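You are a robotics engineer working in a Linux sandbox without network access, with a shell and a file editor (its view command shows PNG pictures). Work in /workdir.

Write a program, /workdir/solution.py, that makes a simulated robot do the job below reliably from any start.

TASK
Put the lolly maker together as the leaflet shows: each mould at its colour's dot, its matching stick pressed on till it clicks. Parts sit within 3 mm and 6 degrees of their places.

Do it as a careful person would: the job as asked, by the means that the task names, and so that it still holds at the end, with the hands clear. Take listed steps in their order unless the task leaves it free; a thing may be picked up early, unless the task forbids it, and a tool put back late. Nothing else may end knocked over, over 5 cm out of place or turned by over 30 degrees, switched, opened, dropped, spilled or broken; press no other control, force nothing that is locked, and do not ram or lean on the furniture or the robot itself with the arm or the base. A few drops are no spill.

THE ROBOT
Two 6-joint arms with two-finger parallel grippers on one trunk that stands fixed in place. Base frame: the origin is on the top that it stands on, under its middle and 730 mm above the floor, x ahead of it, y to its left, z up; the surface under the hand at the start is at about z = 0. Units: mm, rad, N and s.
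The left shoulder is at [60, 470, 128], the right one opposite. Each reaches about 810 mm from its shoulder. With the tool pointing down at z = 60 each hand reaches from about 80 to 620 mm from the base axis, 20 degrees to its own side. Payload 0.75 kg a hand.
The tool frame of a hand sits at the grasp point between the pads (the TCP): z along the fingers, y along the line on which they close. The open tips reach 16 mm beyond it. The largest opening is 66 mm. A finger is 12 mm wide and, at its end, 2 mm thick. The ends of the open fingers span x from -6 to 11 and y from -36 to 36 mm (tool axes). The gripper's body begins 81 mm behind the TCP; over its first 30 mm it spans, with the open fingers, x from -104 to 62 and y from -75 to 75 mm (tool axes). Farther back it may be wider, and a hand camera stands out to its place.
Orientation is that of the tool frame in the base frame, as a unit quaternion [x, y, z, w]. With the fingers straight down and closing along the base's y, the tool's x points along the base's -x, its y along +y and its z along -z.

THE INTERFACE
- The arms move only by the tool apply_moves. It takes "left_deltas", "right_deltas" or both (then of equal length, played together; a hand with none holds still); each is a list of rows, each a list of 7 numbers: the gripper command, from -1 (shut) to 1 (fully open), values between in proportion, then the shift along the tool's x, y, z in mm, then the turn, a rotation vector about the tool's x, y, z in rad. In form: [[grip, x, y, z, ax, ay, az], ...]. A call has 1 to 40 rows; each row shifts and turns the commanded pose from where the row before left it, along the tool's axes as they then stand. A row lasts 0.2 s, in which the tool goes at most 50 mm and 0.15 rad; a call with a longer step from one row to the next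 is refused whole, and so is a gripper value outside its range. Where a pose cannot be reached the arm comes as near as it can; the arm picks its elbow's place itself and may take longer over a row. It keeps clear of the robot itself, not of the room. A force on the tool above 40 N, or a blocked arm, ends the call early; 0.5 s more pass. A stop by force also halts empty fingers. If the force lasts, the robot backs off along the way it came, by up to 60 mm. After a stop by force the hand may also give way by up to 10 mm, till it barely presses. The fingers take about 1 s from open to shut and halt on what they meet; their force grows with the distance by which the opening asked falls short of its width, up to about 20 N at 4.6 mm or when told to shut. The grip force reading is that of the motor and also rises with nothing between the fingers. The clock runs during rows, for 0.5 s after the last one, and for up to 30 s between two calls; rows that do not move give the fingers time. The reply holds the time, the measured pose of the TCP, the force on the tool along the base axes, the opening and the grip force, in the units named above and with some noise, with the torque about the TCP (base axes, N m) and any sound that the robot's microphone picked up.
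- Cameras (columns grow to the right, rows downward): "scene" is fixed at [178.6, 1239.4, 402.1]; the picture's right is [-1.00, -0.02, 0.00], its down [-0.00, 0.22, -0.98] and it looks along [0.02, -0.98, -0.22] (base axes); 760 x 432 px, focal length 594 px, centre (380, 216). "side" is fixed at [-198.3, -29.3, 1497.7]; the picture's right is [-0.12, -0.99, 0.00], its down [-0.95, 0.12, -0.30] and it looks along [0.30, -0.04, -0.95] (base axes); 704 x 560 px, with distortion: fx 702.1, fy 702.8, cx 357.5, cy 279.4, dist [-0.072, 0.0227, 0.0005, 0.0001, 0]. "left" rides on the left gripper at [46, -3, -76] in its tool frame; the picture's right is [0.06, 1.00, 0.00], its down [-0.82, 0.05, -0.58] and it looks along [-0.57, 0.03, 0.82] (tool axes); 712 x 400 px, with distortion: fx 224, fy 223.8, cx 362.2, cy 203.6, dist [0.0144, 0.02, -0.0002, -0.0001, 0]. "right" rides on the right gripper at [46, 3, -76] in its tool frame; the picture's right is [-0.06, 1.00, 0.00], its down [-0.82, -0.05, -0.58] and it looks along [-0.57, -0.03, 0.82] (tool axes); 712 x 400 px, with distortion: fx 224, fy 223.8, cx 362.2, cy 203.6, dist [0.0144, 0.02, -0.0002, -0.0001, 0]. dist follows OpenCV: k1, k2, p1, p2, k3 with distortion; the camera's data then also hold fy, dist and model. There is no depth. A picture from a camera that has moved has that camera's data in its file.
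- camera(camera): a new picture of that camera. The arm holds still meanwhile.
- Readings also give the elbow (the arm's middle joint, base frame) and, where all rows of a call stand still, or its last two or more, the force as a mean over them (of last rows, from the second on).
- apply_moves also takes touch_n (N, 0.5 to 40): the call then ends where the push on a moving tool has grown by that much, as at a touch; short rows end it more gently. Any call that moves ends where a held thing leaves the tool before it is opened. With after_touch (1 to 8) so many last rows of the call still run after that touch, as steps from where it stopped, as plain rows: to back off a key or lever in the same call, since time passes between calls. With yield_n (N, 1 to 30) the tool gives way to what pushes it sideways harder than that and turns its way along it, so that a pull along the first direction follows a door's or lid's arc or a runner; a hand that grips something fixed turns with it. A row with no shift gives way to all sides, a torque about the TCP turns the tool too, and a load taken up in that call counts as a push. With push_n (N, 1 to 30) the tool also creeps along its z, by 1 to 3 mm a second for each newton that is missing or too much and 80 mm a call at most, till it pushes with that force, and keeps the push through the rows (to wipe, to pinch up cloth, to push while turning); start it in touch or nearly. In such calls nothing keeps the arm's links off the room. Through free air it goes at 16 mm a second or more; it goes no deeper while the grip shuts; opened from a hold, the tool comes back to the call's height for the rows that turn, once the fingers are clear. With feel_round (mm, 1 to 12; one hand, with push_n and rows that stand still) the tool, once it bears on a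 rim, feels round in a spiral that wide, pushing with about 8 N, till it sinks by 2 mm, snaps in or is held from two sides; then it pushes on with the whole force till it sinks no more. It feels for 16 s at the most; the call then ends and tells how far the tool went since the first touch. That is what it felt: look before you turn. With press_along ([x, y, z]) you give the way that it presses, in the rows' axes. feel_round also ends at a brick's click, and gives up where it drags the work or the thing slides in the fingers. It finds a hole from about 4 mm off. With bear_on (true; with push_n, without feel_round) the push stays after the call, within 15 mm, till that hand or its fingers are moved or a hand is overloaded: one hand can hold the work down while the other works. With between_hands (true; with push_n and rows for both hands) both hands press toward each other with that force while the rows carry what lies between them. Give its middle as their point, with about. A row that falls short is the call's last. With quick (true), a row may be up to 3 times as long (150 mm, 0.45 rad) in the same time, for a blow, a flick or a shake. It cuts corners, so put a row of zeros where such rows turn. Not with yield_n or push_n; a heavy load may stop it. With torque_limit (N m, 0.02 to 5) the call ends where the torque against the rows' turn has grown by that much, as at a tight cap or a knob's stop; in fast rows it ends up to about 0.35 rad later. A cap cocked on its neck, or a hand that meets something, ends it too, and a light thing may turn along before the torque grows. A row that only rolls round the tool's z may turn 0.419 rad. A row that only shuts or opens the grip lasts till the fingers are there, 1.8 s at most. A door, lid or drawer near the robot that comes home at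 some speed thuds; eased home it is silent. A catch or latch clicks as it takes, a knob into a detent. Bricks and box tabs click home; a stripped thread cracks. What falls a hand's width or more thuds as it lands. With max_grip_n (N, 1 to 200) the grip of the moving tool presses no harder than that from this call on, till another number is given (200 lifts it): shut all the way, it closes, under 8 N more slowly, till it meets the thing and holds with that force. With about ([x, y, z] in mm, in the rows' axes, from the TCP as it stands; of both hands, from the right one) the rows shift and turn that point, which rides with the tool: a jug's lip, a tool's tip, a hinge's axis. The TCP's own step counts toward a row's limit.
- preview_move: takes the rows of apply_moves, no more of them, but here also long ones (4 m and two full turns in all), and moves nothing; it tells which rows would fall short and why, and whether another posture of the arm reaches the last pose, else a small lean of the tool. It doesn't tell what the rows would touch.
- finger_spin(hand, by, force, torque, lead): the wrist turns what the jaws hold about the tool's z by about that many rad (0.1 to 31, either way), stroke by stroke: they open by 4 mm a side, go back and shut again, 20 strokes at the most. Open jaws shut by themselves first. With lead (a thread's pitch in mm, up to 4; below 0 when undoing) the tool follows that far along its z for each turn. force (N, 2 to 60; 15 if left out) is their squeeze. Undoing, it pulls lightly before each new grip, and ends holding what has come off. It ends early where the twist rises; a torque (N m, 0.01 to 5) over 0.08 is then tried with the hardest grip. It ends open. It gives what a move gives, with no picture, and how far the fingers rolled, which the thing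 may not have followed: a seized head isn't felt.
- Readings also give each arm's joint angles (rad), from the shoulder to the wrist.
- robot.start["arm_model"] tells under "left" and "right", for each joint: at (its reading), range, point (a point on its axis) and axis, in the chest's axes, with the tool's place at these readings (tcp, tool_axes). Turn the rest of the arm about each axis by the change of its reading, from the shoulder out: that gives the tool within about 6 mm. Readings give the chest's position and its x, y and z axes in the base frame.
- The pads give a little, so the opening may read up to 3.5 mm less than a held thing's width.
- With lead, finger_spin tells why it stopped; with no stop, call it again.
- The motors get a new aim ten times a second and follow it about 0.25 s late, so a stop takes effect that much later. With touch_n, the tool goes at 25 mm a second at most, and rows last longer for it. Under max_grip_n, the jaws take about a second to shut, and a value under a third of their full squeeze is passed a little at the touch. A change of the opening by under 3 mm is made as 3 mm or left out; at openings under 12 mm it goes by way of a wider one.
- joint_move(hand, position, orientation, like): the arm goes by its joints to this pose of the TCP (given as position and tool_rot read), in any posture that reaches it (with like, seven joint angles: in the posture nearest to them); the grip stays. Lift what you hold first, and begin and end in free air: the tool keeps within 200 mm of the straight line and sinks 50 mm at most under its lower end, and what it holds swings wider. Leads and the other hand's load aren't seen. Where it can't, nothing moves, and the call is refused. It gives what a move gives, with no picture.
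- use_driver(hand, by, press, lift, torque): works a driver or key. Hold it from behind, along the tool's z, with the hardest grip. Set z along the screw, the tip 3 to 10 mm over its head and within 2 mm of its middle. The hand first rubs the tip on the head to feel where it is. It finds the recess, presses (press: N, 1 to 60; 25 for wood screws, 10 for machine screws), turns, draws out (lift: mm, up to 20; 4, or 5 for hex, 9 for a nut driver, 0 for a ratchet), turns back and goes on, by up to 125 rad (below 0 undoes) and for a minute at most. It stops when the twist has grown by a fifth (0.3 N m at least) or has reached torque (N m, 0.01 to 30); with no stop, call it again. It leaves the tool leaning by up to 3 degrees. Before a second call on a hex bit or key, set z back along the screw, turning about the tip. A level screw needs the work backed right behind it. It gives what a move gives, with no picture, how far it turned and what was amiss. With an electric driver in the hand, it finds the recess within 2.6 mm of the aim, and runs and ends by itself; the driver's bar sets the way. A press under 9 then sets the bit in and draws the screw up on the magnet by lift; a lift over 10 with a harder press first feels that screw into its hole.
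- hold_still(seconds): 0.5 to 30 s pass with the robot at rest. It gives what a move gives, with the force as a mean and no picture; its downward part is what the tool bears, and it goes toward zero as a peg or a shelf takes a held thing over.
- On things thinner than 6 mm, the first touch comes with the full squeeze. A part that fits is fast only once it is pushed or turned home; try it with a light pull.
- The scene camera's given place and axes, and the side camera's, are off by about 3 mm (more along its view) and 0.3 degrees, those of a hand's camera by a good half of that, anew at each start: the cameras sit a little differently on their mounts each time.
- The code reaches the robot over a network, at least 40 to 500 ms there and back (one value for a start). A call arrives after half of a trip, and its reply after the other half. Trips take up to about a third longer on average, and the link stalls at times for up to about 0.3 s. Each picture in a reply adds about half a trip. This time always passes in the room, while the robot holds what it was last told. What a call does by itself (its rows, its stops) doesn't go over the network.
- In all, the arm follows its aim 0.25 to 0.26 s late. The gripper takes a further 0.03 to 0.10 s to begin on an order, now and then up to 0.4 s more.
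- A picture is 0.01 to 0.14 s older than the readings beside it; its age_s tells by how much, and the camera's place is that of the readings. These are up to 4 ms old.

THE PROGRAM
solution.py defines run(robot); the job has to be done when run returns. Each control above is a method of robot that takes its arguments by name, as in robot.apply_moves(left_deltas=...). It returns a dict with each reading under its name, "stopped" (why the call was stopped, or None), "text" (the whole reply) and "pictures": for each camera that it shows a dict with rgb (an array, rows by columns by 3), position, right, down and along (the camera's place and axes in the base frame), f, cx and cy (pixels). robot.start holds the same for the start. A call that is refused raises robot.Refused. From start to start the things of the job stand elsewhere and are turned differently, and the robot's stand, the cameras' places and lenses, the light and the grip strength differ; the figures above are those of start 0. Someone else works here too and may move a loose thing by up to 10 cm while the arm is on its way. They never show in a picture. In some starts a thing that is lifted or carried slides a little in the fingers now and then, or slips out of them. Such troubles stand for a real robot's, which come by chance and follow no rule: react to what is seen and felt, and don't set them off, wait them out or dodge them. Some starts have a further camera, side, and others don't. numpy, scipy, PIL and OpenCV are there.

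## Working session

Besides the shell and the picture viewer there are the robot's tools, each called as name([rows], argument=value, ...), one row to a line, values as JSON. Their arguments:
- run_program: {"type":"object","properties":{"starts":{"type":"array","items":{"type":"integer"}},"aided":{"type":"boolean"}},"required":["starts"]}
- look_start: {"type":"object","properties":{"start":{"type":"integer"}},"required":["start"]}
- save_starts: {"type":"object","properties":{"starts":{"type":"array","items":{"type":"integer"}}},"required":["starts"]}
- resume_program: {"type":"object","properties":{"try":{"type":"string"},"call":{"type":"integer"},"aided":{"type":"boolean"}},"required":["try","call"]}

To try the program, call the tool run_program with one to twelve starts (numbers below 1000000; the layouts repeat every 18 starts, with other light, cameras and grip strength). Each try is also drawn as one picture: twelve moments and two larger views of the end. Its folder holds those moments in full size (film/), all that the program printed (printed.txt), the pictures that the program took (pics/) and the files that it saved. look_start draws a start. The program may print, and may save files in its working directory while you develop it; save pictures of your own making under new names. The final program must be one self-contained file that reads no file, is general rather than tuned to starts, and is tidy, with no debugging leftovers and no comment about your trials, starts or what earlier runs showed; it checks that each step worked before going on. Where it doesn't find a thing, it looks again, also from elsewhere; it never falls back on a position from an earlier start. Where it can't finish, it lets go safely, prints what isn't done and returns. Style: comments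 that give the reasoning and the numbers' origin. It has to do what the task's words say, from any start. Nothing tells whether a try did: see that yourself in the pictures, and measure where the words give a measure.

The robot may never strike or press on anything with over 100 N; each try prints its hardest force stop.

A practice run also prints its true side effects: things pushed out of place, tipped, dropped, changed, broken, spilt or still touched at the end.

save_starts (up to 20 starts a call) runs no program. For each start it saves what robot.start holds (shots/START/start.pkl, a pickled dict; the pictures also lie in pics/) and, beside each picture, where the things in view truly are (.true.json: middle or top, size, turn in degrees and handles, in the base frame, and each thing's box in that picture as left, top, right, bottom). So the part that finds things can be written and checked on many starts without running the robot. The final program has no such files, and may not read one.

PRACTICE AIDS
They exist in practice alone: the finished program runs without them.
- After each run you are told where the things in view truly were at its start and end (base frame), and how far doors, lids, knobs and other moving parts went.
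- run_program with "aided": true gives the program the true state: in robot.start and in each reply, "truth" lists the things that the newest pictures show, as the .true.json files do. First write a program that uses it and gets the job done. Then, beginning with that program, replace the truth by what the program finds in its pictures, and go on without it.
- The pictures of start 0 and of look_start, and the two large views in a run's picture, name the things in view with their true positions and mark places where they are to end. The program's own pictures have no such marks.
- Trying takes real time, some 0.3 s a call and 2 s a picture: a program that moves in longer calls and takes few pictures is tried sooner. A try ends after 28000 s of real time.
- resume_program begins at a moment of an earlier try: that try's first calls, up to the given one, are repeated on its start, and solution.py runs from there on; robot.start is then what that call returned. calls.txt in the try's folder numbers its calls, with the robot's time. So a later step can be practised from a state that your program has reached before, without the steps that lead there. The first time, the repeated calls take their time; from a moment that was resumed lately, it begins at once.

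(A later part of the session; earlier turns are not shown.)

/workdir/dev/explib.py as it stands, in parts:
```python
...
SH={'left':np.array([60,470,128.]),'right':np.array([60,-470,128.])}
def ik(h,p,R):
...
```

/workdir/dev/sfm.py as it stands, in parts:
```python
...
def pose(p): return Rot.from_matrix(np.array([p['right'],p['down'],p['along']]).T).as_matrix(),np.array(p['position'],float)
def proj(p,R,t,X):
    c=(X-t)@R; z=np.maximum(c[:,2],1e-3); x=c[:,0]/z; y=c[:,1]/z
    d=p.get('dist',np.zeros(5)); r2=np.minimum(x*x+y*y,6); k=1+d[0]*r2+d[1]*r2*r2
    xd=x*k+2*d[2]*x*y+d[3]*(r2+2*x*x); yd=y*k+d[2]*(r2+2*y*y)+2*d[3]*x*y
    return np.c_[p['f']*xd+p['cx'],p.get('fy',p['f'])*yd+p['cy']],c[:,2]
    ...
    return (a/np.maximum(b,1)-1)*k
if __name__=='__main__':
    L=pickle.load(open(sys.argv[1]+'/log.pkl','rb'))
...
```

```bash
cd /workdir && grep -E "PREVIEW|skip|grip" runs/004_start0/printed.txt | cut -c1-500; python3 -c "
import sys; sys.path.insert(0,'dev')
from explib import *
np.set_printoptions(suppress=True,precision=1,linewidth=170,floatmode='fixed')
S=pickle.load(open('runs/004_start0/steps.pkl','rb'))
q0=None
for i,(p,R,r) in enumerate(S[:48]):
    qc=ik('right',p,R); q=np.array(r['right_joint angles'])[[0,1,3,4,5,6]]
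    qm=ik('right',r['right_position'],Rot.from_quat(r['right_tool_rot']).as_matrix())
    if q0 is None: q0=qc
    print(i,'cmd',(qc-q0)*1000,'q',(q-q0)*1000,'q-cmd',(q-qc)*1000,(qm-q)*1000)
"
python3 -c "
import pickle,cv2,numpy as np
L=pickle.load(open('/workdir/runs/004_start0/log.pkl','rb'))
C=[(i,e) for i,e in enumerate(L) if e['tag']=='close']
ims=[]
for i,e in C:
    im=e['reply']['pictures'][e['cam']]['rgb'][:220,110:610,::-1].copy(); cv2.putText(im,str(i),(3,14),0,.5,(0,255,255),1); ims.append(im)
while len(ims)%4: ims.append(ims[0]*0)
cv2.imwrite('/workdir/v/a.png',np.vstack([np.hstack(ims[i:i+4]) for i in range(0,len(ims),4)]))
"
```

```text
PREVIEW {'stopped': None, 'text': 'every row is in reach', 'every row is in reach': '', 'pictures': {}}
PREVIEW {'stopped': None, 'text': 'right hand would fall short: row 1 (row 1: joint 5 at its end (1 is at the shoulder); short by 377.0 mm and 0.0 rad; no clear posture reaches the last pose from here)', 'right hand would fall short': 'row 1 (row 1: joint 5 at its end (1 is at the shoulder); short by 377.0 mm and 0.0 rad; no clear posture reaches the last pose from here)', 'pictures': {}}
right grip 1 66.0 0.0 1.2
left grip 1 66.0 0.1 2.0
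right grip 0.6 53.0 0.0 3.6
left grip 0.6 53.0 0.0 4.7
right grip 0.2 40.1 0.0 6.2
left grip 0.2 40.1 0.0 7.3
right grip -0.2 25.8 0.0 8.8
left grip -0.2 25.8 0.1 10.0
right grip -0.6 12.9 0.0 11.5
left grip -0.6 12.9 0.0 12.6
right grip -1 0.0 15.7 14.2
left grip -1 0.0 15.7 15.6
right grip 1 66.0 0.0 18.3
left grip 1 65.6 0.1 20.0
0 cmd [0.0 0.0 0.0 0.0 0.0 0.0] q [  1.7 -18.6  18.2  -3.0  -9.1  -4.2] q-cmd [  1.7 -18.6  18.2  -3.0  -9.1  -4.2] [-1.7  1.1 -1.2 -0.8  0.2  0.2]
1 cmd [ 0.0 -0.3 -6.2  0.0  6.6  0.0] q [  1.7 -18.6   9.2  -3.0  -0.1  -4.2] q-cmd [  1.7 -18.3  15.4  -3.0  -6.7  -4.2] [-1.4  0.8  0.8 -0.8 -1.5  0.5]
2 cmd [  0.0  -0.6 -12.5   0.0  13.1   0.0] q [  1.7 -18.6   4.2  -3.0   4.9  -4.2] q-cmd [  1.7 -18.0  16.7  -3.0  -8.3  -4.2] [-0.8 -0.1  0.3 -0.8 -0.1  1.1]
3 cmd [  0.0  -0.8 -18.9   0.0  19.7   0.0] q [  1.7 -18.6  -0.8  -3.0  11.9  -4.2] q-cmd [  1.7 -17.8  18.1  -3.0  -7.9  -4.2] [-1.1  0.7 -0.4  0.3 -0.5  0.7]
4 cmd [  0.0  -1.0 -25.3   0.0  26.3   0.0] q [  1.7 -18.6  -7.8  -3.0  18.9  -4.2] q-cmd [  1.7 -17.6  17.5  -3.0  -7.5  -4.2] [-1.4  1.2 -1.0  0.3 -0.4  0.4]
5 cmd [  0.0  -1.2 -31.8   0.0  33.0   0.0] q [  1.7 -18.6 -16.8  -3.0  25.9  -4.2] q-cmd [  1.7 -17.5  14.9  -3.0  -7.1  -4.2] [-1.4  1.0  0.5  0.3  0.2  0.4]
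6 cmd [  0.0  -1.3 -38.3   0.0  39.6   0.0] q [  1.7 -18.6 -23.8  -3.0  32.9  -4.2] q-cmd [  1.7 -17.4  14.5  -3.0  -6.7  -4.2] [-0.8 -0.2  0.9 -0.8 -0.5  0.9]
7 cmd [  0.0  -1.3 -44.9   0.0  46.2   0.0] q [  1.7 -18.6 -25.8  -3.0  38.9  -4.2] q-cmd [  1.7 -17.3  19.1  -3.0  -7.4  -4.2] [-1.7  1.7 -2.4 -0.3  1.2  0.0]
8 cmd [  0.0  -1.3 -51.6   0.0  52.9  -0.0] q [  1.7 -18.6 -32.8  -3.0  45.9  -2.2] q-cmd [  1.7 -17.3  18.7  -3.0  -7.0  -2.2] [ 0.6  1.1 -1.0 -0.3  0.4  0.2]
9 cmd [  0.0  -1.3 -58.3   0.0  59.6  -0.0] q [  1.7 -18.6 -40.8  -3.0  52.9  -2.2] q-cmd [  1.7 -17.3  17.5  -3.0  -6.7  -2.2] [-0.1  1.8 -1.8 -0.3  1.6 -0.4]
10 cmd [  0.0  -1.2 -65.1  -0.0  66.3   0.0] q [  1.7 -18.6 -49.8  -3.0  59.9  -2.2] q-cmd [  1.7 -17.4  15.2  -3.0  -6.4  -2.2] [ 0.5 -0.1  2.4 -0.8 -3.1  0.1]
11 cmd [  0.0  -1.1 -71.9   0.0  73.0  -0.0] q [  1.7 -18.6 -56.8  -3.0  64.9  -2.2] q-cmd [  1.7 -17.6  15.1  -3.0  -8.1  -2.2] [ 0.8  0.6  0.1 -0.8  0.4  0.4]
12 cmd [  0.0  -1.2 -65.1  -0.0  66.3   0.0] q [  2.7 -18.6 -56.8  -3.0  64.9  -2.2] q-cmd [  2.7 -17.4   8.2  -3.0  -1.4  -2.2] [ 1.0  0.6 -0.2 -0.8  0.8  1.6]
13 cmd [  0.0  -1.3 -58.3   0.0  59.6  -0.0] q [  2.7 -18.6 -56.8  -3.0  60.9  -2.2] q-cmd [  2.7 -17.3   1.5  -3.0   1.3  -2.2] [ 0.4  0.2  0.3  0.4 -0.9  1.1]
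14 cmd [  0.0  -1.3 -51.6   0.0  52.9  -0.0] q [  2.7 -18.6 -54.8  -3.0  53.9  -2.2] q-cmd [  2.7 -17.3  -3.3  -3.0   1.0  -2.2] [ 0.2 -0.3  1.7 -0.2 -1.2  0.9]
15 cmd [  0.0  -1.3 -44.9   0.0  46.2   0.0] q [  4.7 -18.6 -47.8  -3.0  48.9  -0.2] q-cmd [  4.7 -17.3  -2.9  -3.0   2.6  -0.2] [ 0.1  1.6 -1.8 -0.8  1.2  0.8]
16 cmd [  0.0  -1.3 -38.3   0.0  39.6   0.0] q [  4.7 -18.6 -37.8  -3.0  41.9  -0.2] q-cmd [  4.7 -17.4   0.5  -3.0   2.3  -0.2] [ 0.4  0.4  0.7 -1.3 -0.4  1.1]
17 cmd [  0.0  -1.2 -31.8   0.0  33.0   0.0] q [  4.7 -18.6 -30.8  -3.0  32.9  -0.2] q-cmd [  4.7 -17.5   0.9  -3.0  -0.1  -0.2] [-0.5  0.1  1.7  0.3 -0.3  0.2]
18 cmd [  0.0  -1.0 -25.3   0.0  26.3   0.0] q [  4.7 -18.6 -26.8  -3.0  27.9  -0.2] q-cmd [  4.7 -17.6  -1.5  -3.0   1.5  -0.2] [ 0.8  0.6  0.5 -1.9 -1.8  1.6]
19 cmd [  0.0  -0.8 -18.9   0.0  19.7   0.0] q [  4.7 -18.6 -21.8  -3.0  22.9  -0.2] q-cmd [  4.7 -17.8  -2.9  -3.0   3.1  -0.2] [ 0.5  0.1  0.2 -1.9 -1.0  1.3]
20 cmd [  0.0  -0.6 -12.5   0.0  13.1   0.0] q [  4.7 -18.6 -14.8  -3.0  15.9  -0.2] q-cmd [  4.7 -18.0  -2.3  -3.0   2.7  -0.2] [ 0.4  0.9 -0.3 -0.8  0.3  1.2]
21 cmd [ 0.0 -0.3 -6.2  0.0  6.6  0.0] q [  4.7 -18.6  -5.8  -3.0   8.9  -0.2] q-cmd [  4.7 -18.3   0.4  -3.0   2.3  -0.2] [ 0.4  0.6 -0.9 -0.8 -0.8  1.3]
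22 cmd [0.0 0.0 0.0 0.0 0.0 0.0] q [  4.7 -18.6  -4.8  -3.0   4.9  -0.2] q-cmd [  4.7 -18.6  -4.8  -3.0   4.9  -0.2] [ 0.5  0.5  1.0 -1.9 -1.2  1.4]
23 cmd [ 0.0  0.4  6.2 -0.0 -6.6 -0.0] q [  4.7 -18.6   4.2  -3.0  -5.1  -0.2] q-cmd [  4.7 -19.0  -2.0  -3.0   1.4  -0.2] [-0.2  0.7 -0.0 -0.2 -0.6  0.6]
24 cmd [-2.0  2.4  3.5 -0.0 -5.9 -2.0] q [  2.7 -18.6   9.2  -3.0  -7.1  -0.2] q-cmd [  4.7 -21.0   5.7  -3.0  -1.3   1.8] [-0.8  0.9  0.8  0.4 -0.1 -2.0]
25 cmd [-4.0  4.5  0.7  0.0 -5.2 -4.0] q [  1.7 -18.6   9.2  -3.0  -7.1  -2.2] q-cmd [  5.7 -23.1   8.4  -3.0  -1.9   1.8] [-0.5  0.7  1.3  0.4 -0.4 -0.7]
26 cmd [-6.0  6.5 -2.0 -0.0 -4.5 -6.0] q [ -2.3 -16.6   9.2  -3.0  -7.1  -6.2] q-cmd [  3.7 -23.1  11.2  -3.0  -2.6  -0.2] [ 0.9  1.9 -0.8 -0.2  1.3  0.8]
27 cmd [-8.0  8.6 -4.8  0.0 -3.8 -8.0] q [ -2.3 -12.6   9.2  -3.0  -7.1  -6.2] q-cmd [  5.7 -21.2  14.0  -3.0  -3.4   1.8] [-0.3 -0.4  0.9 -1.8 -1.0 -0.4]
28 cmd [-9.9 10.6 -7.6  0.0 -3.1 -9.9] q [ -4.3 -12.6   9.2  -3.0  -7.1  -7.2] q-cmd [  5.6 -23.3  16.7  -3.0  -4.1   2.8] [ 0.0 -0.3  0.4 -0.1 -1.8 -1.1]
29 cmd [-11.9  12.7 -10.4   0.0  -2.3 -11.9] q [ -4.3 -11.6   9.2  -3.0  -7.1  -7.2] q-cmd [  7.6 -24.3  19.5  -3.0  -4.8   4.7] [ 0.2  0.3 -0.5 -0.7  0.2 -0.9]
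30 cmd [-13.9  14.8 -13.2   0.0  -1.6 -13.9] q [-5.3 -7.6  2.2 -3.0 -7.1 -9.2] q-cmd [  8.6 -22.4  15.3  -3.0  -5.5   4.7] [-0.5 -0.2  2.3 -0.1 -1.8 -0.7]
31 cmd [-15.8  16.9 -16.0   0.0  -0.9 -15.8] q [ -9.3  -4.6   1.2  -3.0  -7.1 -13.2] q-cmd [  6.5 -21.5  17.2  -3.0  -6.2   2.6] [ 1.2  1.0  0.4 -0.7 -0.3  1.1]
32 cmd [-17.8  19.0 -18.8   0.0  -0.1 -17.8] q [ -9.3   1.4  -4.8  -3.0  -7.1 -13.2] q-cmd [  8.5 -17.6  14.0  -3.0  -7.0   4.6] [-0.4  0.1 -0.0 -0.7  1.1 -0.5]
33 cmd [-19.7  21.1 -21.7   0.0   0.6 -19.7] q [ -9.3   4.4  -7.8  -3.0  -5.1 -13.2] q-cmd [ 10.4 -16.7  13.8  -3.0  -5.7   6.5] [ 0.2 -0.2 -0.1 -1.8 -2.4  0.1]
34 cmd [-21.6  23.2 -24.6   0.0   1.4 -21.6] q [-14.3   4.4 -12.8  -3.0  -3.1 -18.2] q-cmd [  7.3 -18.8  11.7  -3.0  -4.5   3.5] [-0.5  1.9 -0.8 -0.6  1.0 -0.6]
35 cmd [-23.6  25.3 -27.4  -0.0   2.1 -23.6] q [-14.3   6.4 -12.8  -3.0  -3.1 -20.2] q-cmd [  9.3 -18.9  14.6  -3.0  -5.2   3.4] [-0.7  0.6 -1.4 -0.6  0.9  1.2]
36 cmd [-21.6  23.2 -24.6   0.0   1.4 -21.6] q [-14.3   6.4 -12.8  -3.0  -3.1 -20.2] q-cmd [  7.3 -16.8  11.7  -3.0  -4.5   1.5] [-0.7  0.6 -1.4 -0.6  0.9  1.2]
37 cmd [-19.7  21.1 -21.7   0.0   0.6 -19.7] q [-14.3   6.4 -12.8  -3.0  -3.1 -20.2] q-cmd [  5.4 -14.7   8.8  -3.0  -3.7  -0.5] [-0.7  0.6 -1.4 -0.6  0.9  1.2]
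38 cmd [-17.8  19.0 -18.8   0.0  -0.1 -17.8] q [-14.3   6.4 -12.8  -3.0  -3.1 -20.2] q-cmd [  3.5 -12.6   6.0  -3.0  -3.0  -2.4] [-0.7  0.6 -1.4 -0.6  0.9  1.2]
39 cmd [-15.8  16.9 -16.0   0.0  -0.9 -15.8] q [-14.3   6.4 -12.8  -3.0  -3.1 -20.2] q-cmd [  1.5 -10.5   3.2  -3.0  -2.2  -4.4] [-0.7  0.6 -1.4 -0.6  0.9  1.2]
40 cmd [-13.9  14.8 -13.2   0.0  -1.6 -13.9] q [-12.3   6.4 -12.8  -3.0  -3.1 -18.2] q-cmd [ 1.6 -8.4  0.3 -3.0 -1.5 -4.3] [-0.5  0.0 -0.7 -0.7  0.7  1.3]
41 cmd [-11.9  12.7 -10.4   0.0  -2.3 -11.9] q [-11.3   6.4 -11.8  -3.0  -3.1 -14.2] q-cmd [ 0.6 -6.3 -1.5 -3.0 -0.8 -2.3] [ 1.2  0.4 -0.2  0.4  0.6  1.9]
42 cmd [-9.9 10.6 -7.6  0.0 -3.1 -9.9] q [-11.3   6.4 -11.8  -3.0  -3.1 -14.2] q-cmd [-1.4 -4.3 -4.3 -3.0 -0.1 -4.2] [ 1.2  0.4 -0.2  0.4  0.6  1.9]
43 cmd [-8.0  8.6 -4.8  0.0 -3.8 -8.0] q [ -7.3   6.4  -5.8  -3.0  -3.1 -11.2] q-cmd [ 0.7 -2.2 -1.0 -3.0  0.6 -3.2] [-0.2 -0.8 -0.3 -0.2 -1.4 -0.3]
44 cmd [-6.0  6.5 -2.0 -0.0 -4.5 -6.0] q [-4.3  6.4 -4.8 -3.0 -3.1 -7.2] q-cmd [ 1.7 -0.1 -2.8 -3.0  1.4 -1.2] [ 0.3 -0.4  0.2 -0.9 -0.5 -0.8]
45 cmd [-4.0  4.5  0.7  0.0 -5.2 -4.0] q [-4.3  6.4  1.2 -3.0 -5.1 -7.2] q-cmd [-0.3  1.9  0.4 -3.0  0.1 -3.2] [ 1.2 -0.9  1.6 -1.5 -2.6  0.2]
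46 cmd [-2.0  2.4  3.5 -0.0 -5.9 -2.0] q [-0.3  6.4  2.2 -3.0 -5.1 -6.2] q-cmd [ 1.7  4.0 -1.3 -3.0  0.7 -4.2] [-0.8 -1.2  1.3 -1.5 -3.0  1.2]
47 cmd [ 0.0  0.4  6.2 -0.0 -6.6 -0.0] q [ 1.7  6.4 11.2 -3.0 -9.1 -2.2] q-cmd [ 1.7  6.0  5.0 -3.0 -2.6 -2.2] [ 0.0 -0.2 -0.7  0.2 -0.9 -0.1]
```

View /workdir/v/a.png

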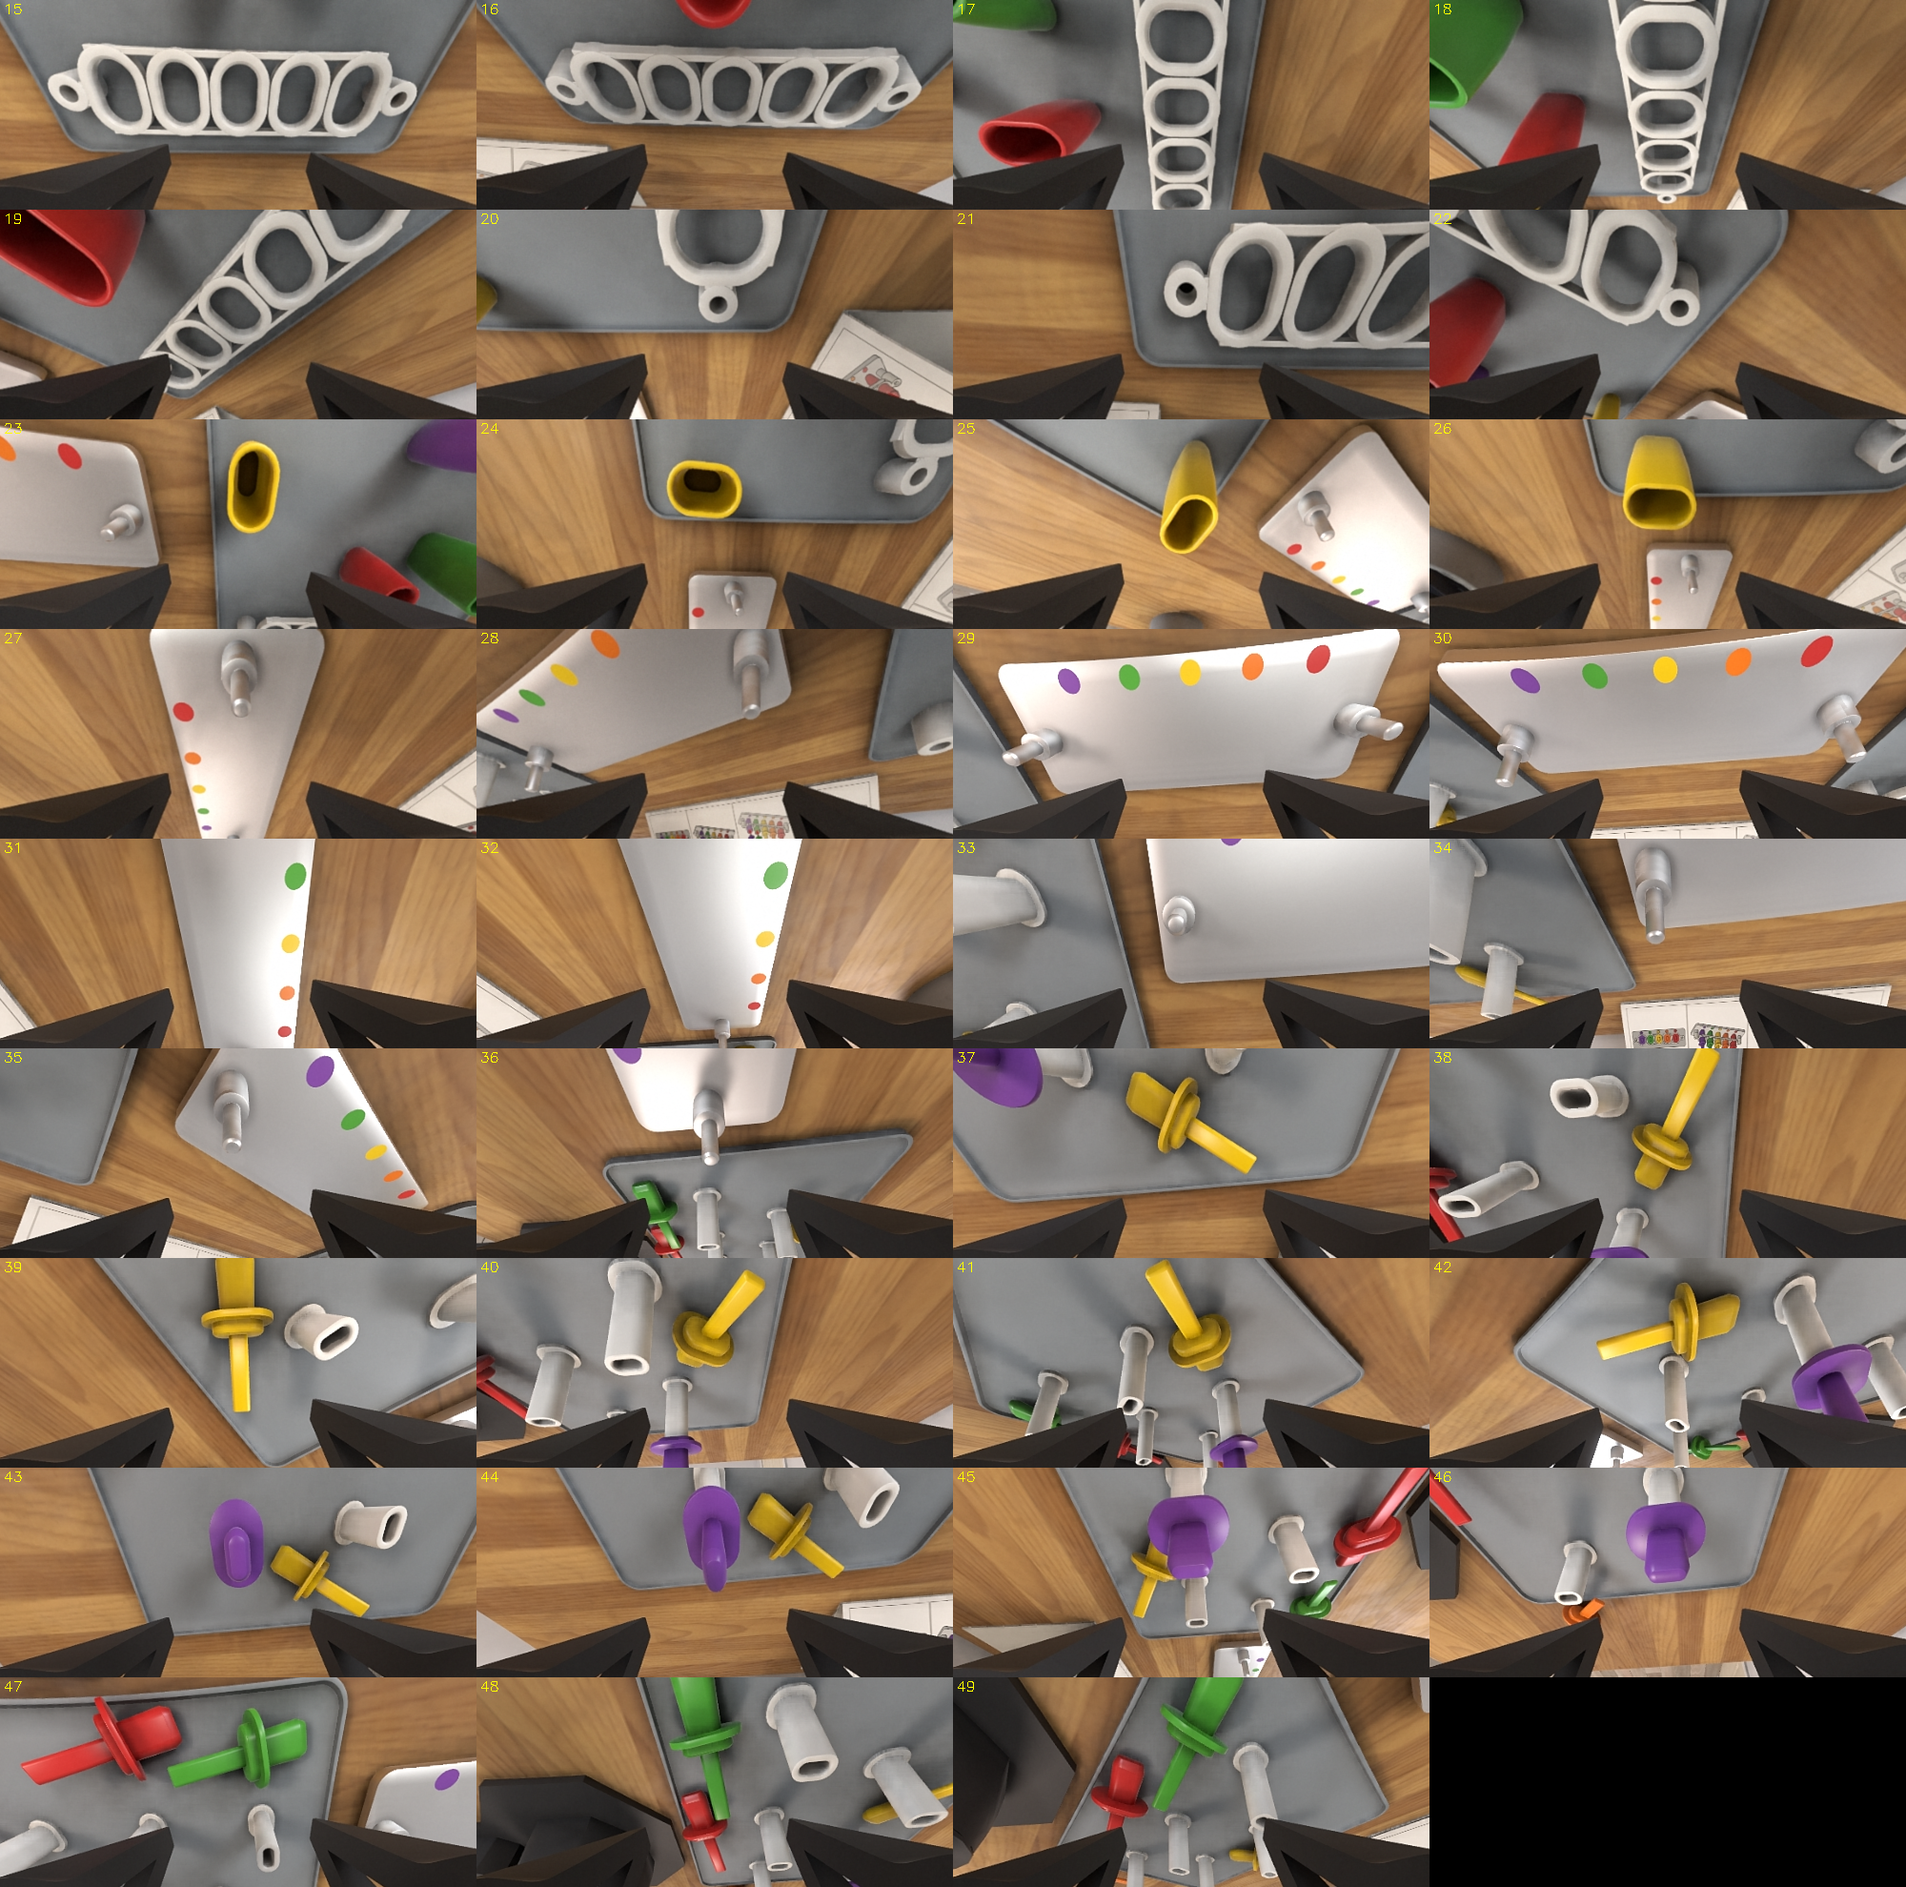

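```bash
cd /workdir && cat > dev/offcal.py <<'EOF'
# offline calibration from SfM poses: returns function giving true camera pose from the read one
import sys; sys.path.insert(0,'dev')
from sfm import *
from explib import ik,SH
def T4(R,t):
    T=np.eye(4);T[:3,:3]=R;T[:3,3]=t;return T
def ex(v): return T4(Rot.from_rotvec(v[3:]).as_matrix(),v[:3])
def rz(a): return ex(np.array([0,0,0,0,0,a]))
def ry(a): return ex(np.array([0,0,0,0,a,0]))
def tr(*v): return T4(np.eye(3),v)
def fk(q): return rz(q[0])@ry(q[1])@tr(59.5,0,300)@ry(q[2])@tr(0,0,300)@rz(q[3])@ry(q[4])@tr(0,0,199.7)@rz(q[5])
def mounts():
    M={}
    for h in('left','right'):
        Ts=[]
        for i in range(18):
            d=pickle.load(open(f'shots/{i}/start.pkl','rb'))
            Ts.append(np.linalg.inv(T4(Rot.from_quat(d[h+'_tool_rot']).as_matrix(),d[h+'_position']))@T4(*pose(d['pictures'][h])))
        M[h]=T4(Rot.from_matrix([T[:3,:3] for T in Ts]).mean().as_matrix(),np.mean([T[:3,3] for T in Ts],0))
    return M
MOUNT=mounts()
def readq(h,p):
    T=T4(*pose(p))@np.linalg.inv(MOUNT[h]); return ik(h,T[:3,3],T[:3,:3])
def truecam(h,q,c): return tr(*SH[h])@ex(c[6:12])@fk(q+c[:6])@ex(c[12:18])@MOUNT[h]
def calib(run,shift=np.zeros(3)):
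    L=pickle.load(open(run+'/log.pkl','rb')); PP,sd,M=pickle.load(open(run+'/poses.pkl','rb'))
    E=[e for e in L[1:] if e['cam'] in('left','right')]
    Q=[readq(e['hand'],e['reply']['pictures'][e['cam']]) for e in E]
    pr=np.r_[np.full(6,.05),3,3,3,.01,.01,.01,2,2,2,.004,.004,.004]
    def f(x):
        r=[]
        for e,q,(R,t) in zip(E,Q,PP):
            T=truecam(e['hand'],q,x[:18] if e['hand']=='left' else x[18:36])
            r+=[(T[:3,3]-t*(1+x[36]))/.3,Rot.from_matrix(T[:3,:3]@R.T).as_rotvec()/.0006]
        return np.r_[np.concatenate(r),x[:18]/pr,x[18:36]/pr]
    s=least_squares(f,np.zeros(37),loss='soft_l1',x_scale=np.r_[pr,pr,.01])
    return dict(left=s.x[:18],right=s.x[18:36],scale=s.x[36])
if __name__=='__main__':
    np.set_printoptions(precision=4)
    print(MOUNT)
    for r in['runs/003_start0','runs/003_start10']:
        c=calib(r); print(c); pickle.dump(c,open(r+'/cal.pkl','wb'))
EOF
python3 dev/offcal.py
cat > dev/rect.py <<'EOF'
import sys; sys.path.insert(0,'dev')
from offcal import *
C=pickle.load(open('runs/003_start0/cal.pkl','rb'))
L=pickle.load(open('runs/004_start0/log.pkl','rb'))
def cam(i):
    e=L[i];p=e['reply']['pictures'][e['cam']];return p,truecam(e['hand'],readq(e['hand'],p),C[e['hand']])
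def rect(i,o,a,b,ra,rb,s=6):
    p,T=cam(i)
    A,B=np.meshgrid(np.arange(ra[0]*s,ra[1]*s)/s,np.arange(rb[0]*s,rb[1]*s)/s)
    X=np.array(o)+A.reshape(-1,1)*a+B.reshape(-1,1)*b
    uv,z=proj(p,T[:3,:3],T[:3,3],X); m=uv.astype(np.float32).reshape(*A.shape,2)
    im=cv2.remap(p['rgb'][...,::-1],m[...,0],m[...,1],cv2.INTER_CUBIC)
    ov=im.copy()
    for x in range(-200,200,10):
        cv2.line(ov,(int((x-ra[0])*s),0),(int((x-ra[0])*s),9999),(255,0,0),1); cv2.line(ov,(0,int((x-rb[0])*s)),(9999,int((x-rb[0])*s)),(255,0,0),1)
    im=cv2.addWeighted(im,.7,ov,.3,0)
    for x in range(-200,200,20):
        cv2.putText(im,str(x),(int((x-ra[0])*s)+2,10),0,.4,(255,255,0),1);cv2.putText(im,str(x),(0,int((x-rb[0])*s)-2),0,.4,(255,255,0),1)
    return im
def stack(rows):
    rows=[np.hstack([np.pad(i,((0,max(j.shape[0] for j in r)-i.shape[0]),(0,0),(0,0))) for i in r]) for r in rows]
    W=max(r.shape[1] for r in rows); return np.vstack([np.pad(r,((0,0),(0,W-r.shape[1]),(0,0))) for r in rows])
if __name__=='__main__':
    X,Y,Z=np.eye(3)
    a=np.radians(-89); u=np.array([np.cos(a),np.sin(a),0]); v=np.cross(Z,u)
    r1=rect(15,[408,254,37],u,v,(-140,140),(-35,35))
    a=np.radians(-121); w=np.array([np.cos(a),np.sin(a),0]); ax=w*np.sin(np.radians(108))+Z*np.cos(np.radians(108)); 
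    r2=[rect(i,[403,-400,25],ax,np.cross(Z,w),(-60,60),(-32,32),7) for i in(37,39)]
    r3=[rect(23,[243,122,87],Y,X,(-25,25),(-28,28),7),rect(43,[360,-477,118],Y,X,(-25,25),(-28,28),7),rect(38,[361,-377,71],Y,X,(-25,25),(-28,28),7),rect(36,[280,-221,0],X,-Z,(-20,20),(-70,0),7),rect(26,[243,122,0],X,-Z,(-25,25),(-95,0),5)]
    r4=rect(29,[280,-100,10],-Y,X,(-140,140),(-55,55))
    cv2.imwrite('v/a.png',stack([[r1],r2,r3,[r4]]))
EOF
python3 dev/rect.py
```

```text
{'left': array([[  0.0596,  -0.8169,  -0.5736,  46.8836],
       [  0.9982,   0.0484,   0.0348,  -2.4075],
       [ -0.0007,  -0.5747,   0.8184, -75.6546],
       [  0.    ,   0.    ,   0.    ,   1.    ]]), 'right': array([[ -0.0603,  -0.8165,  -0.5741,  47.0038],
       [  0.9982,  -0.0493,  -0.0348,   3.5656],
       [  0.0001,  -0.5752,   0.818 , -75.4998],
       [  0.    ,   0.    ,   0.    ,   1.    ]])}
{'left': array([-0.0244, -0.0058, -0.0114,  0.0655, -0.0063, -0.03  ,  0.67  ,  1.054 , -1.9032,  0.0042,  0.0085, -0.0009,  0.7944,  0.3637, -1.7338, -0.0036, -0.0055, -0.0002]), 'right': array([-0.0049,  0.0024, -0.0055, -0.0037,  0.0206,  0.0114,  1.5792,  4.8937, -1.7729,  0.0008, -0.0019, -0.0002, -0.7343, -0.4952, -1.7747, -0.0014, -0.0016,  0.0001]), 'scale': np.float64(0.0021170035476914023)}
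{'left': array([ 0.0012,  0.0045,  0.0042,  0.0063,  0.0041,  0.0032,  2.4856, -1.7048,  1.0687,  0.0012, -0.0062,  0.    , -1.7082, -0.4204, -2.1628, -0.0013, -0.0035,  0.    ]), 'right': array([ 0.0019,  0.0034,  0.006 ,  0.004 , -0.037 , -0.0261, -2.7534, -1.8922, -0.8508,  0.0024, -0.0078,  0.0001, -0.1128,  0.7869, -2.43  , -0.0003, -0.0007, -0.0001]), 'scale': np.float64(0.0018722952648997768)}
```

View /workdir/v/a.png

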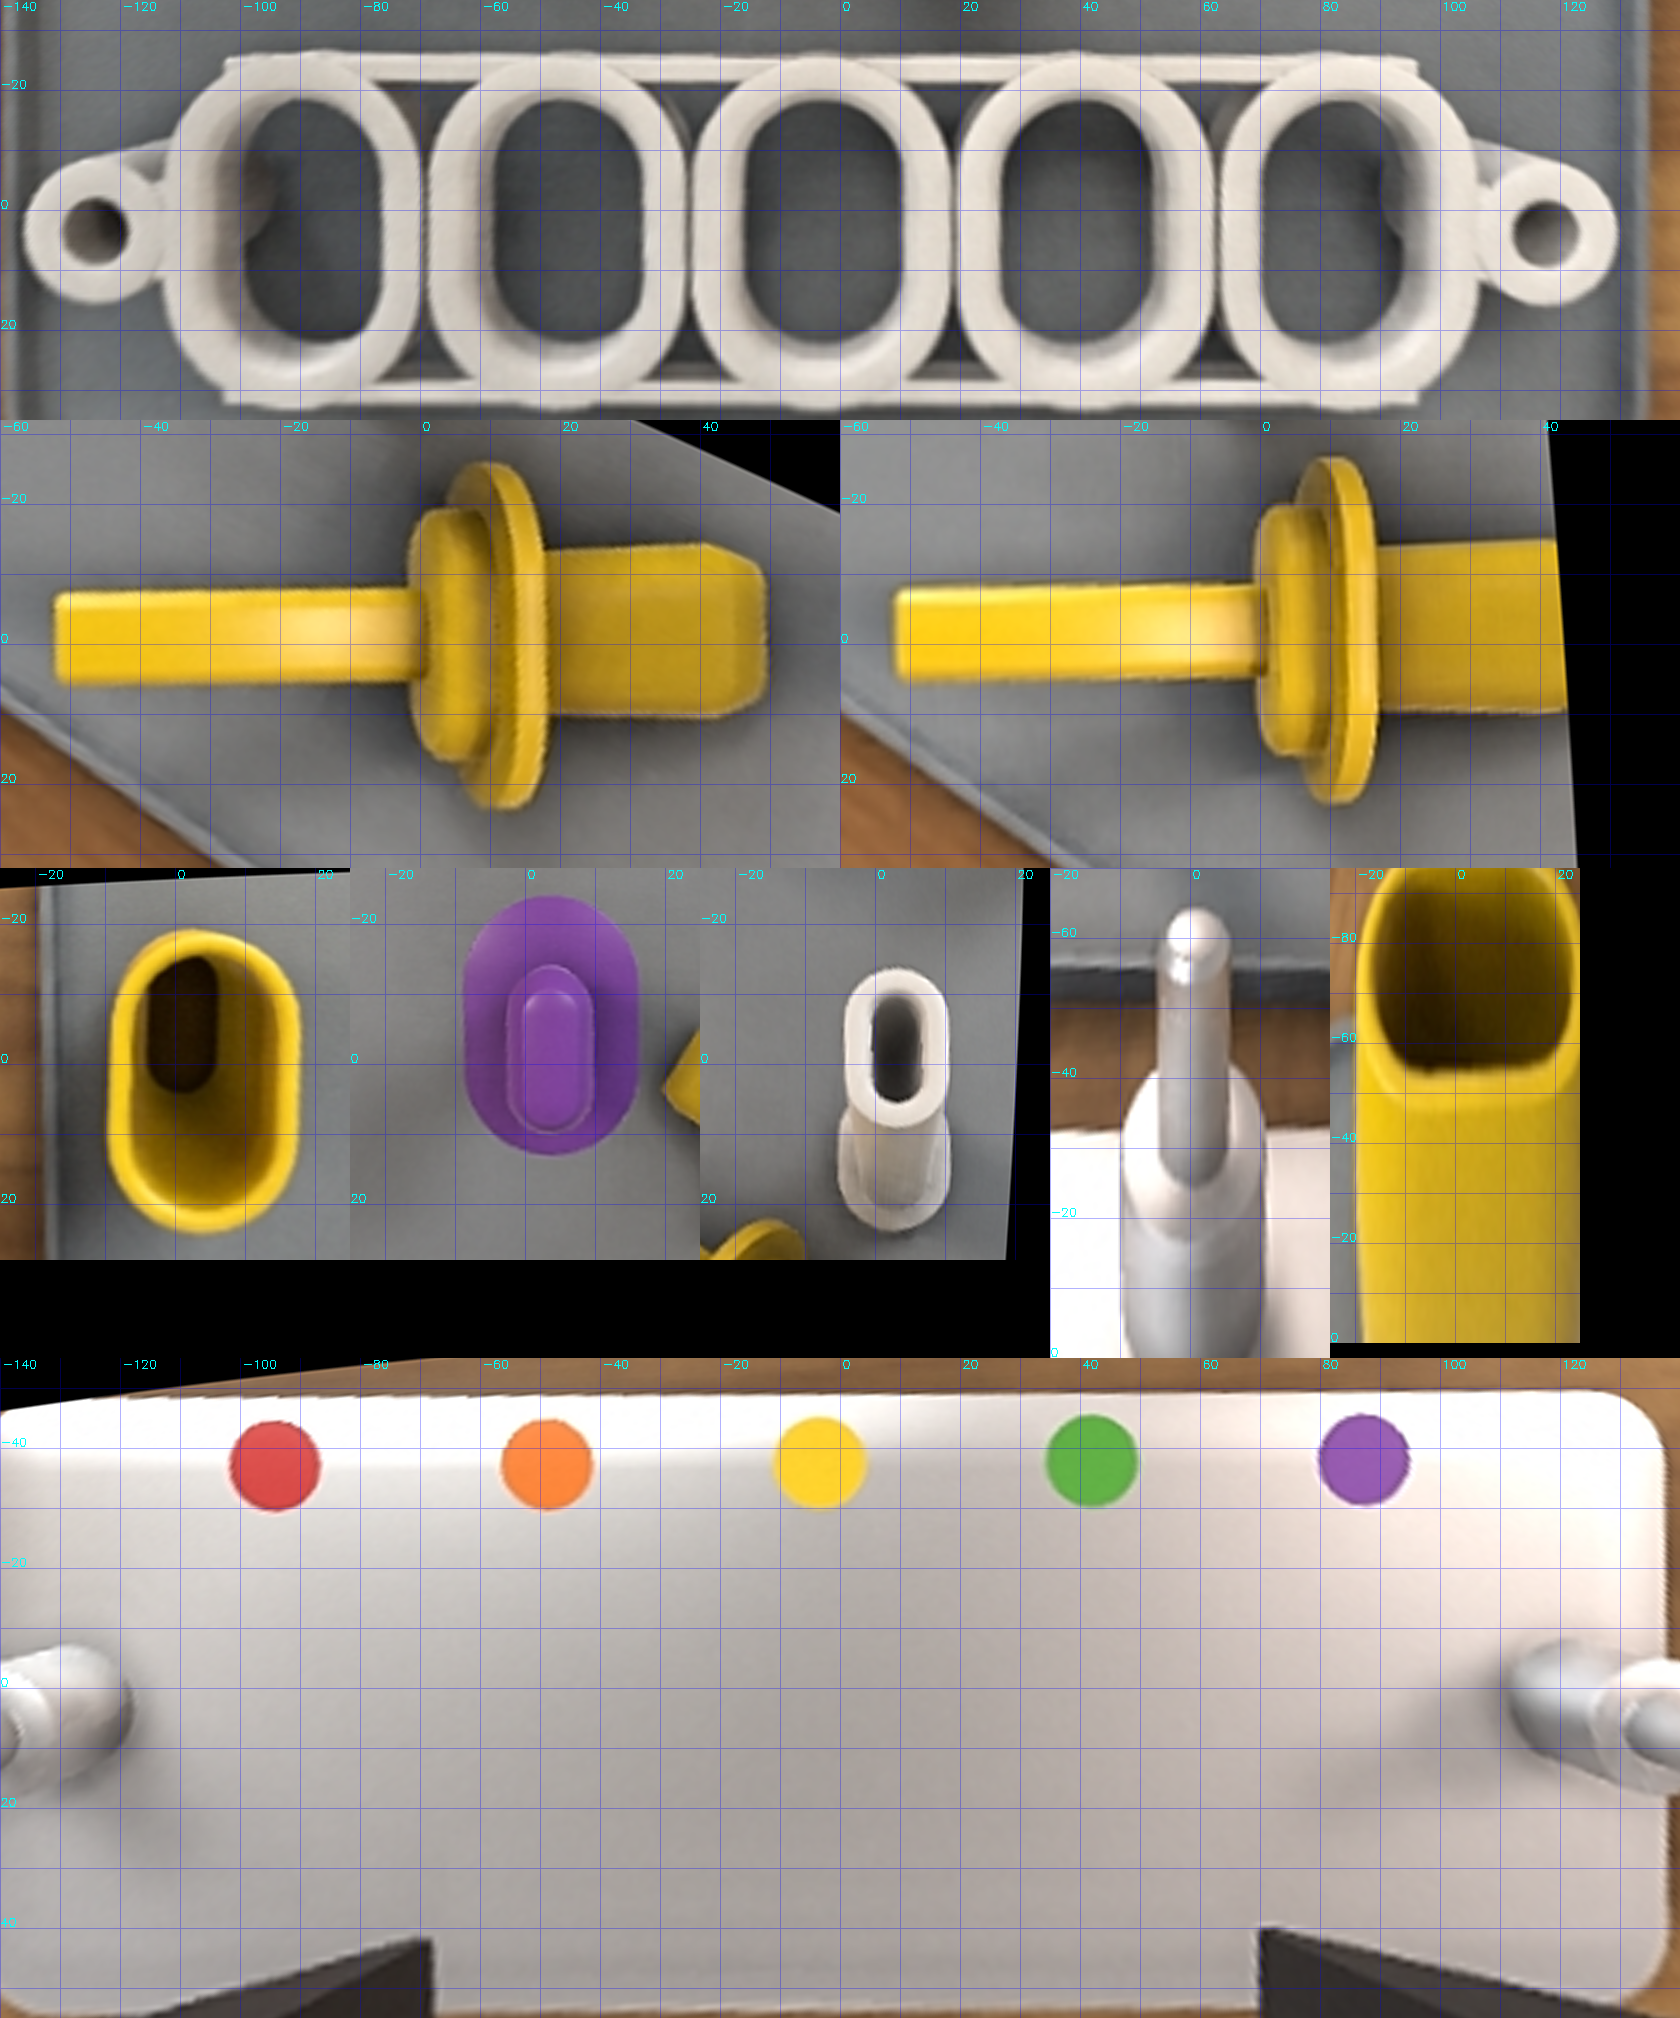

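```bash
cd /workdir
python3 -c "
import cv2,numpy as np
ims=[];pl=[]
for i in range(18):
    a=[cv2.imread(f'shots/{i}/pics/000_{c}.png') for c in('left','right')]
    ims.append(np.hstack([cv2.resize(x[:200],None,fx=.46,fy=.46,interpolation=cv2.INTER_AREA) for x in a]))
cv2.imwrite('v/a.png',np.vstack([np.hstack(ims[i:i+3]) for i in range(0,18,3)]))
H=np.zeros((256,360))
rows=[]
for i in range(18):
  H=np.zeros((128,180))
  for c in('left','right','side'):
    x=cv2.imread(f'shots/{i}/pics/000_{c}.png')
    if c=='side': continue
    h=cv2.cvtColor(x[:200],cv2.COLOR_BGR2HSV); m=h[...,2]>60
    np.add.at(H,(h[...,1][m]//2,(h[...,0][m].astype(int)+60)%180),1)
  im=cv2.applyColorMap(np.clip(np.log1p(H)*45,0,255).astype(np.uint8),cv2.COLORMAP_INFERNO); im[-1]=255; im[:,-1]=255;im[:,60]=90
  rows.append(cv2.resize(im,None,fx=1.8,fy=1.8,interpolation=cv2.INTER_NEAREST))
b=np.vstack([np.hstack(rows[i:i+6]) for i in range(0,18,6)]);a=cv2.imread('v/a.png')
cv2.imwrite('v/a.png',np.vstack([a[:,:b.shape[1]],b]))
"
```

```text
(no output)
```

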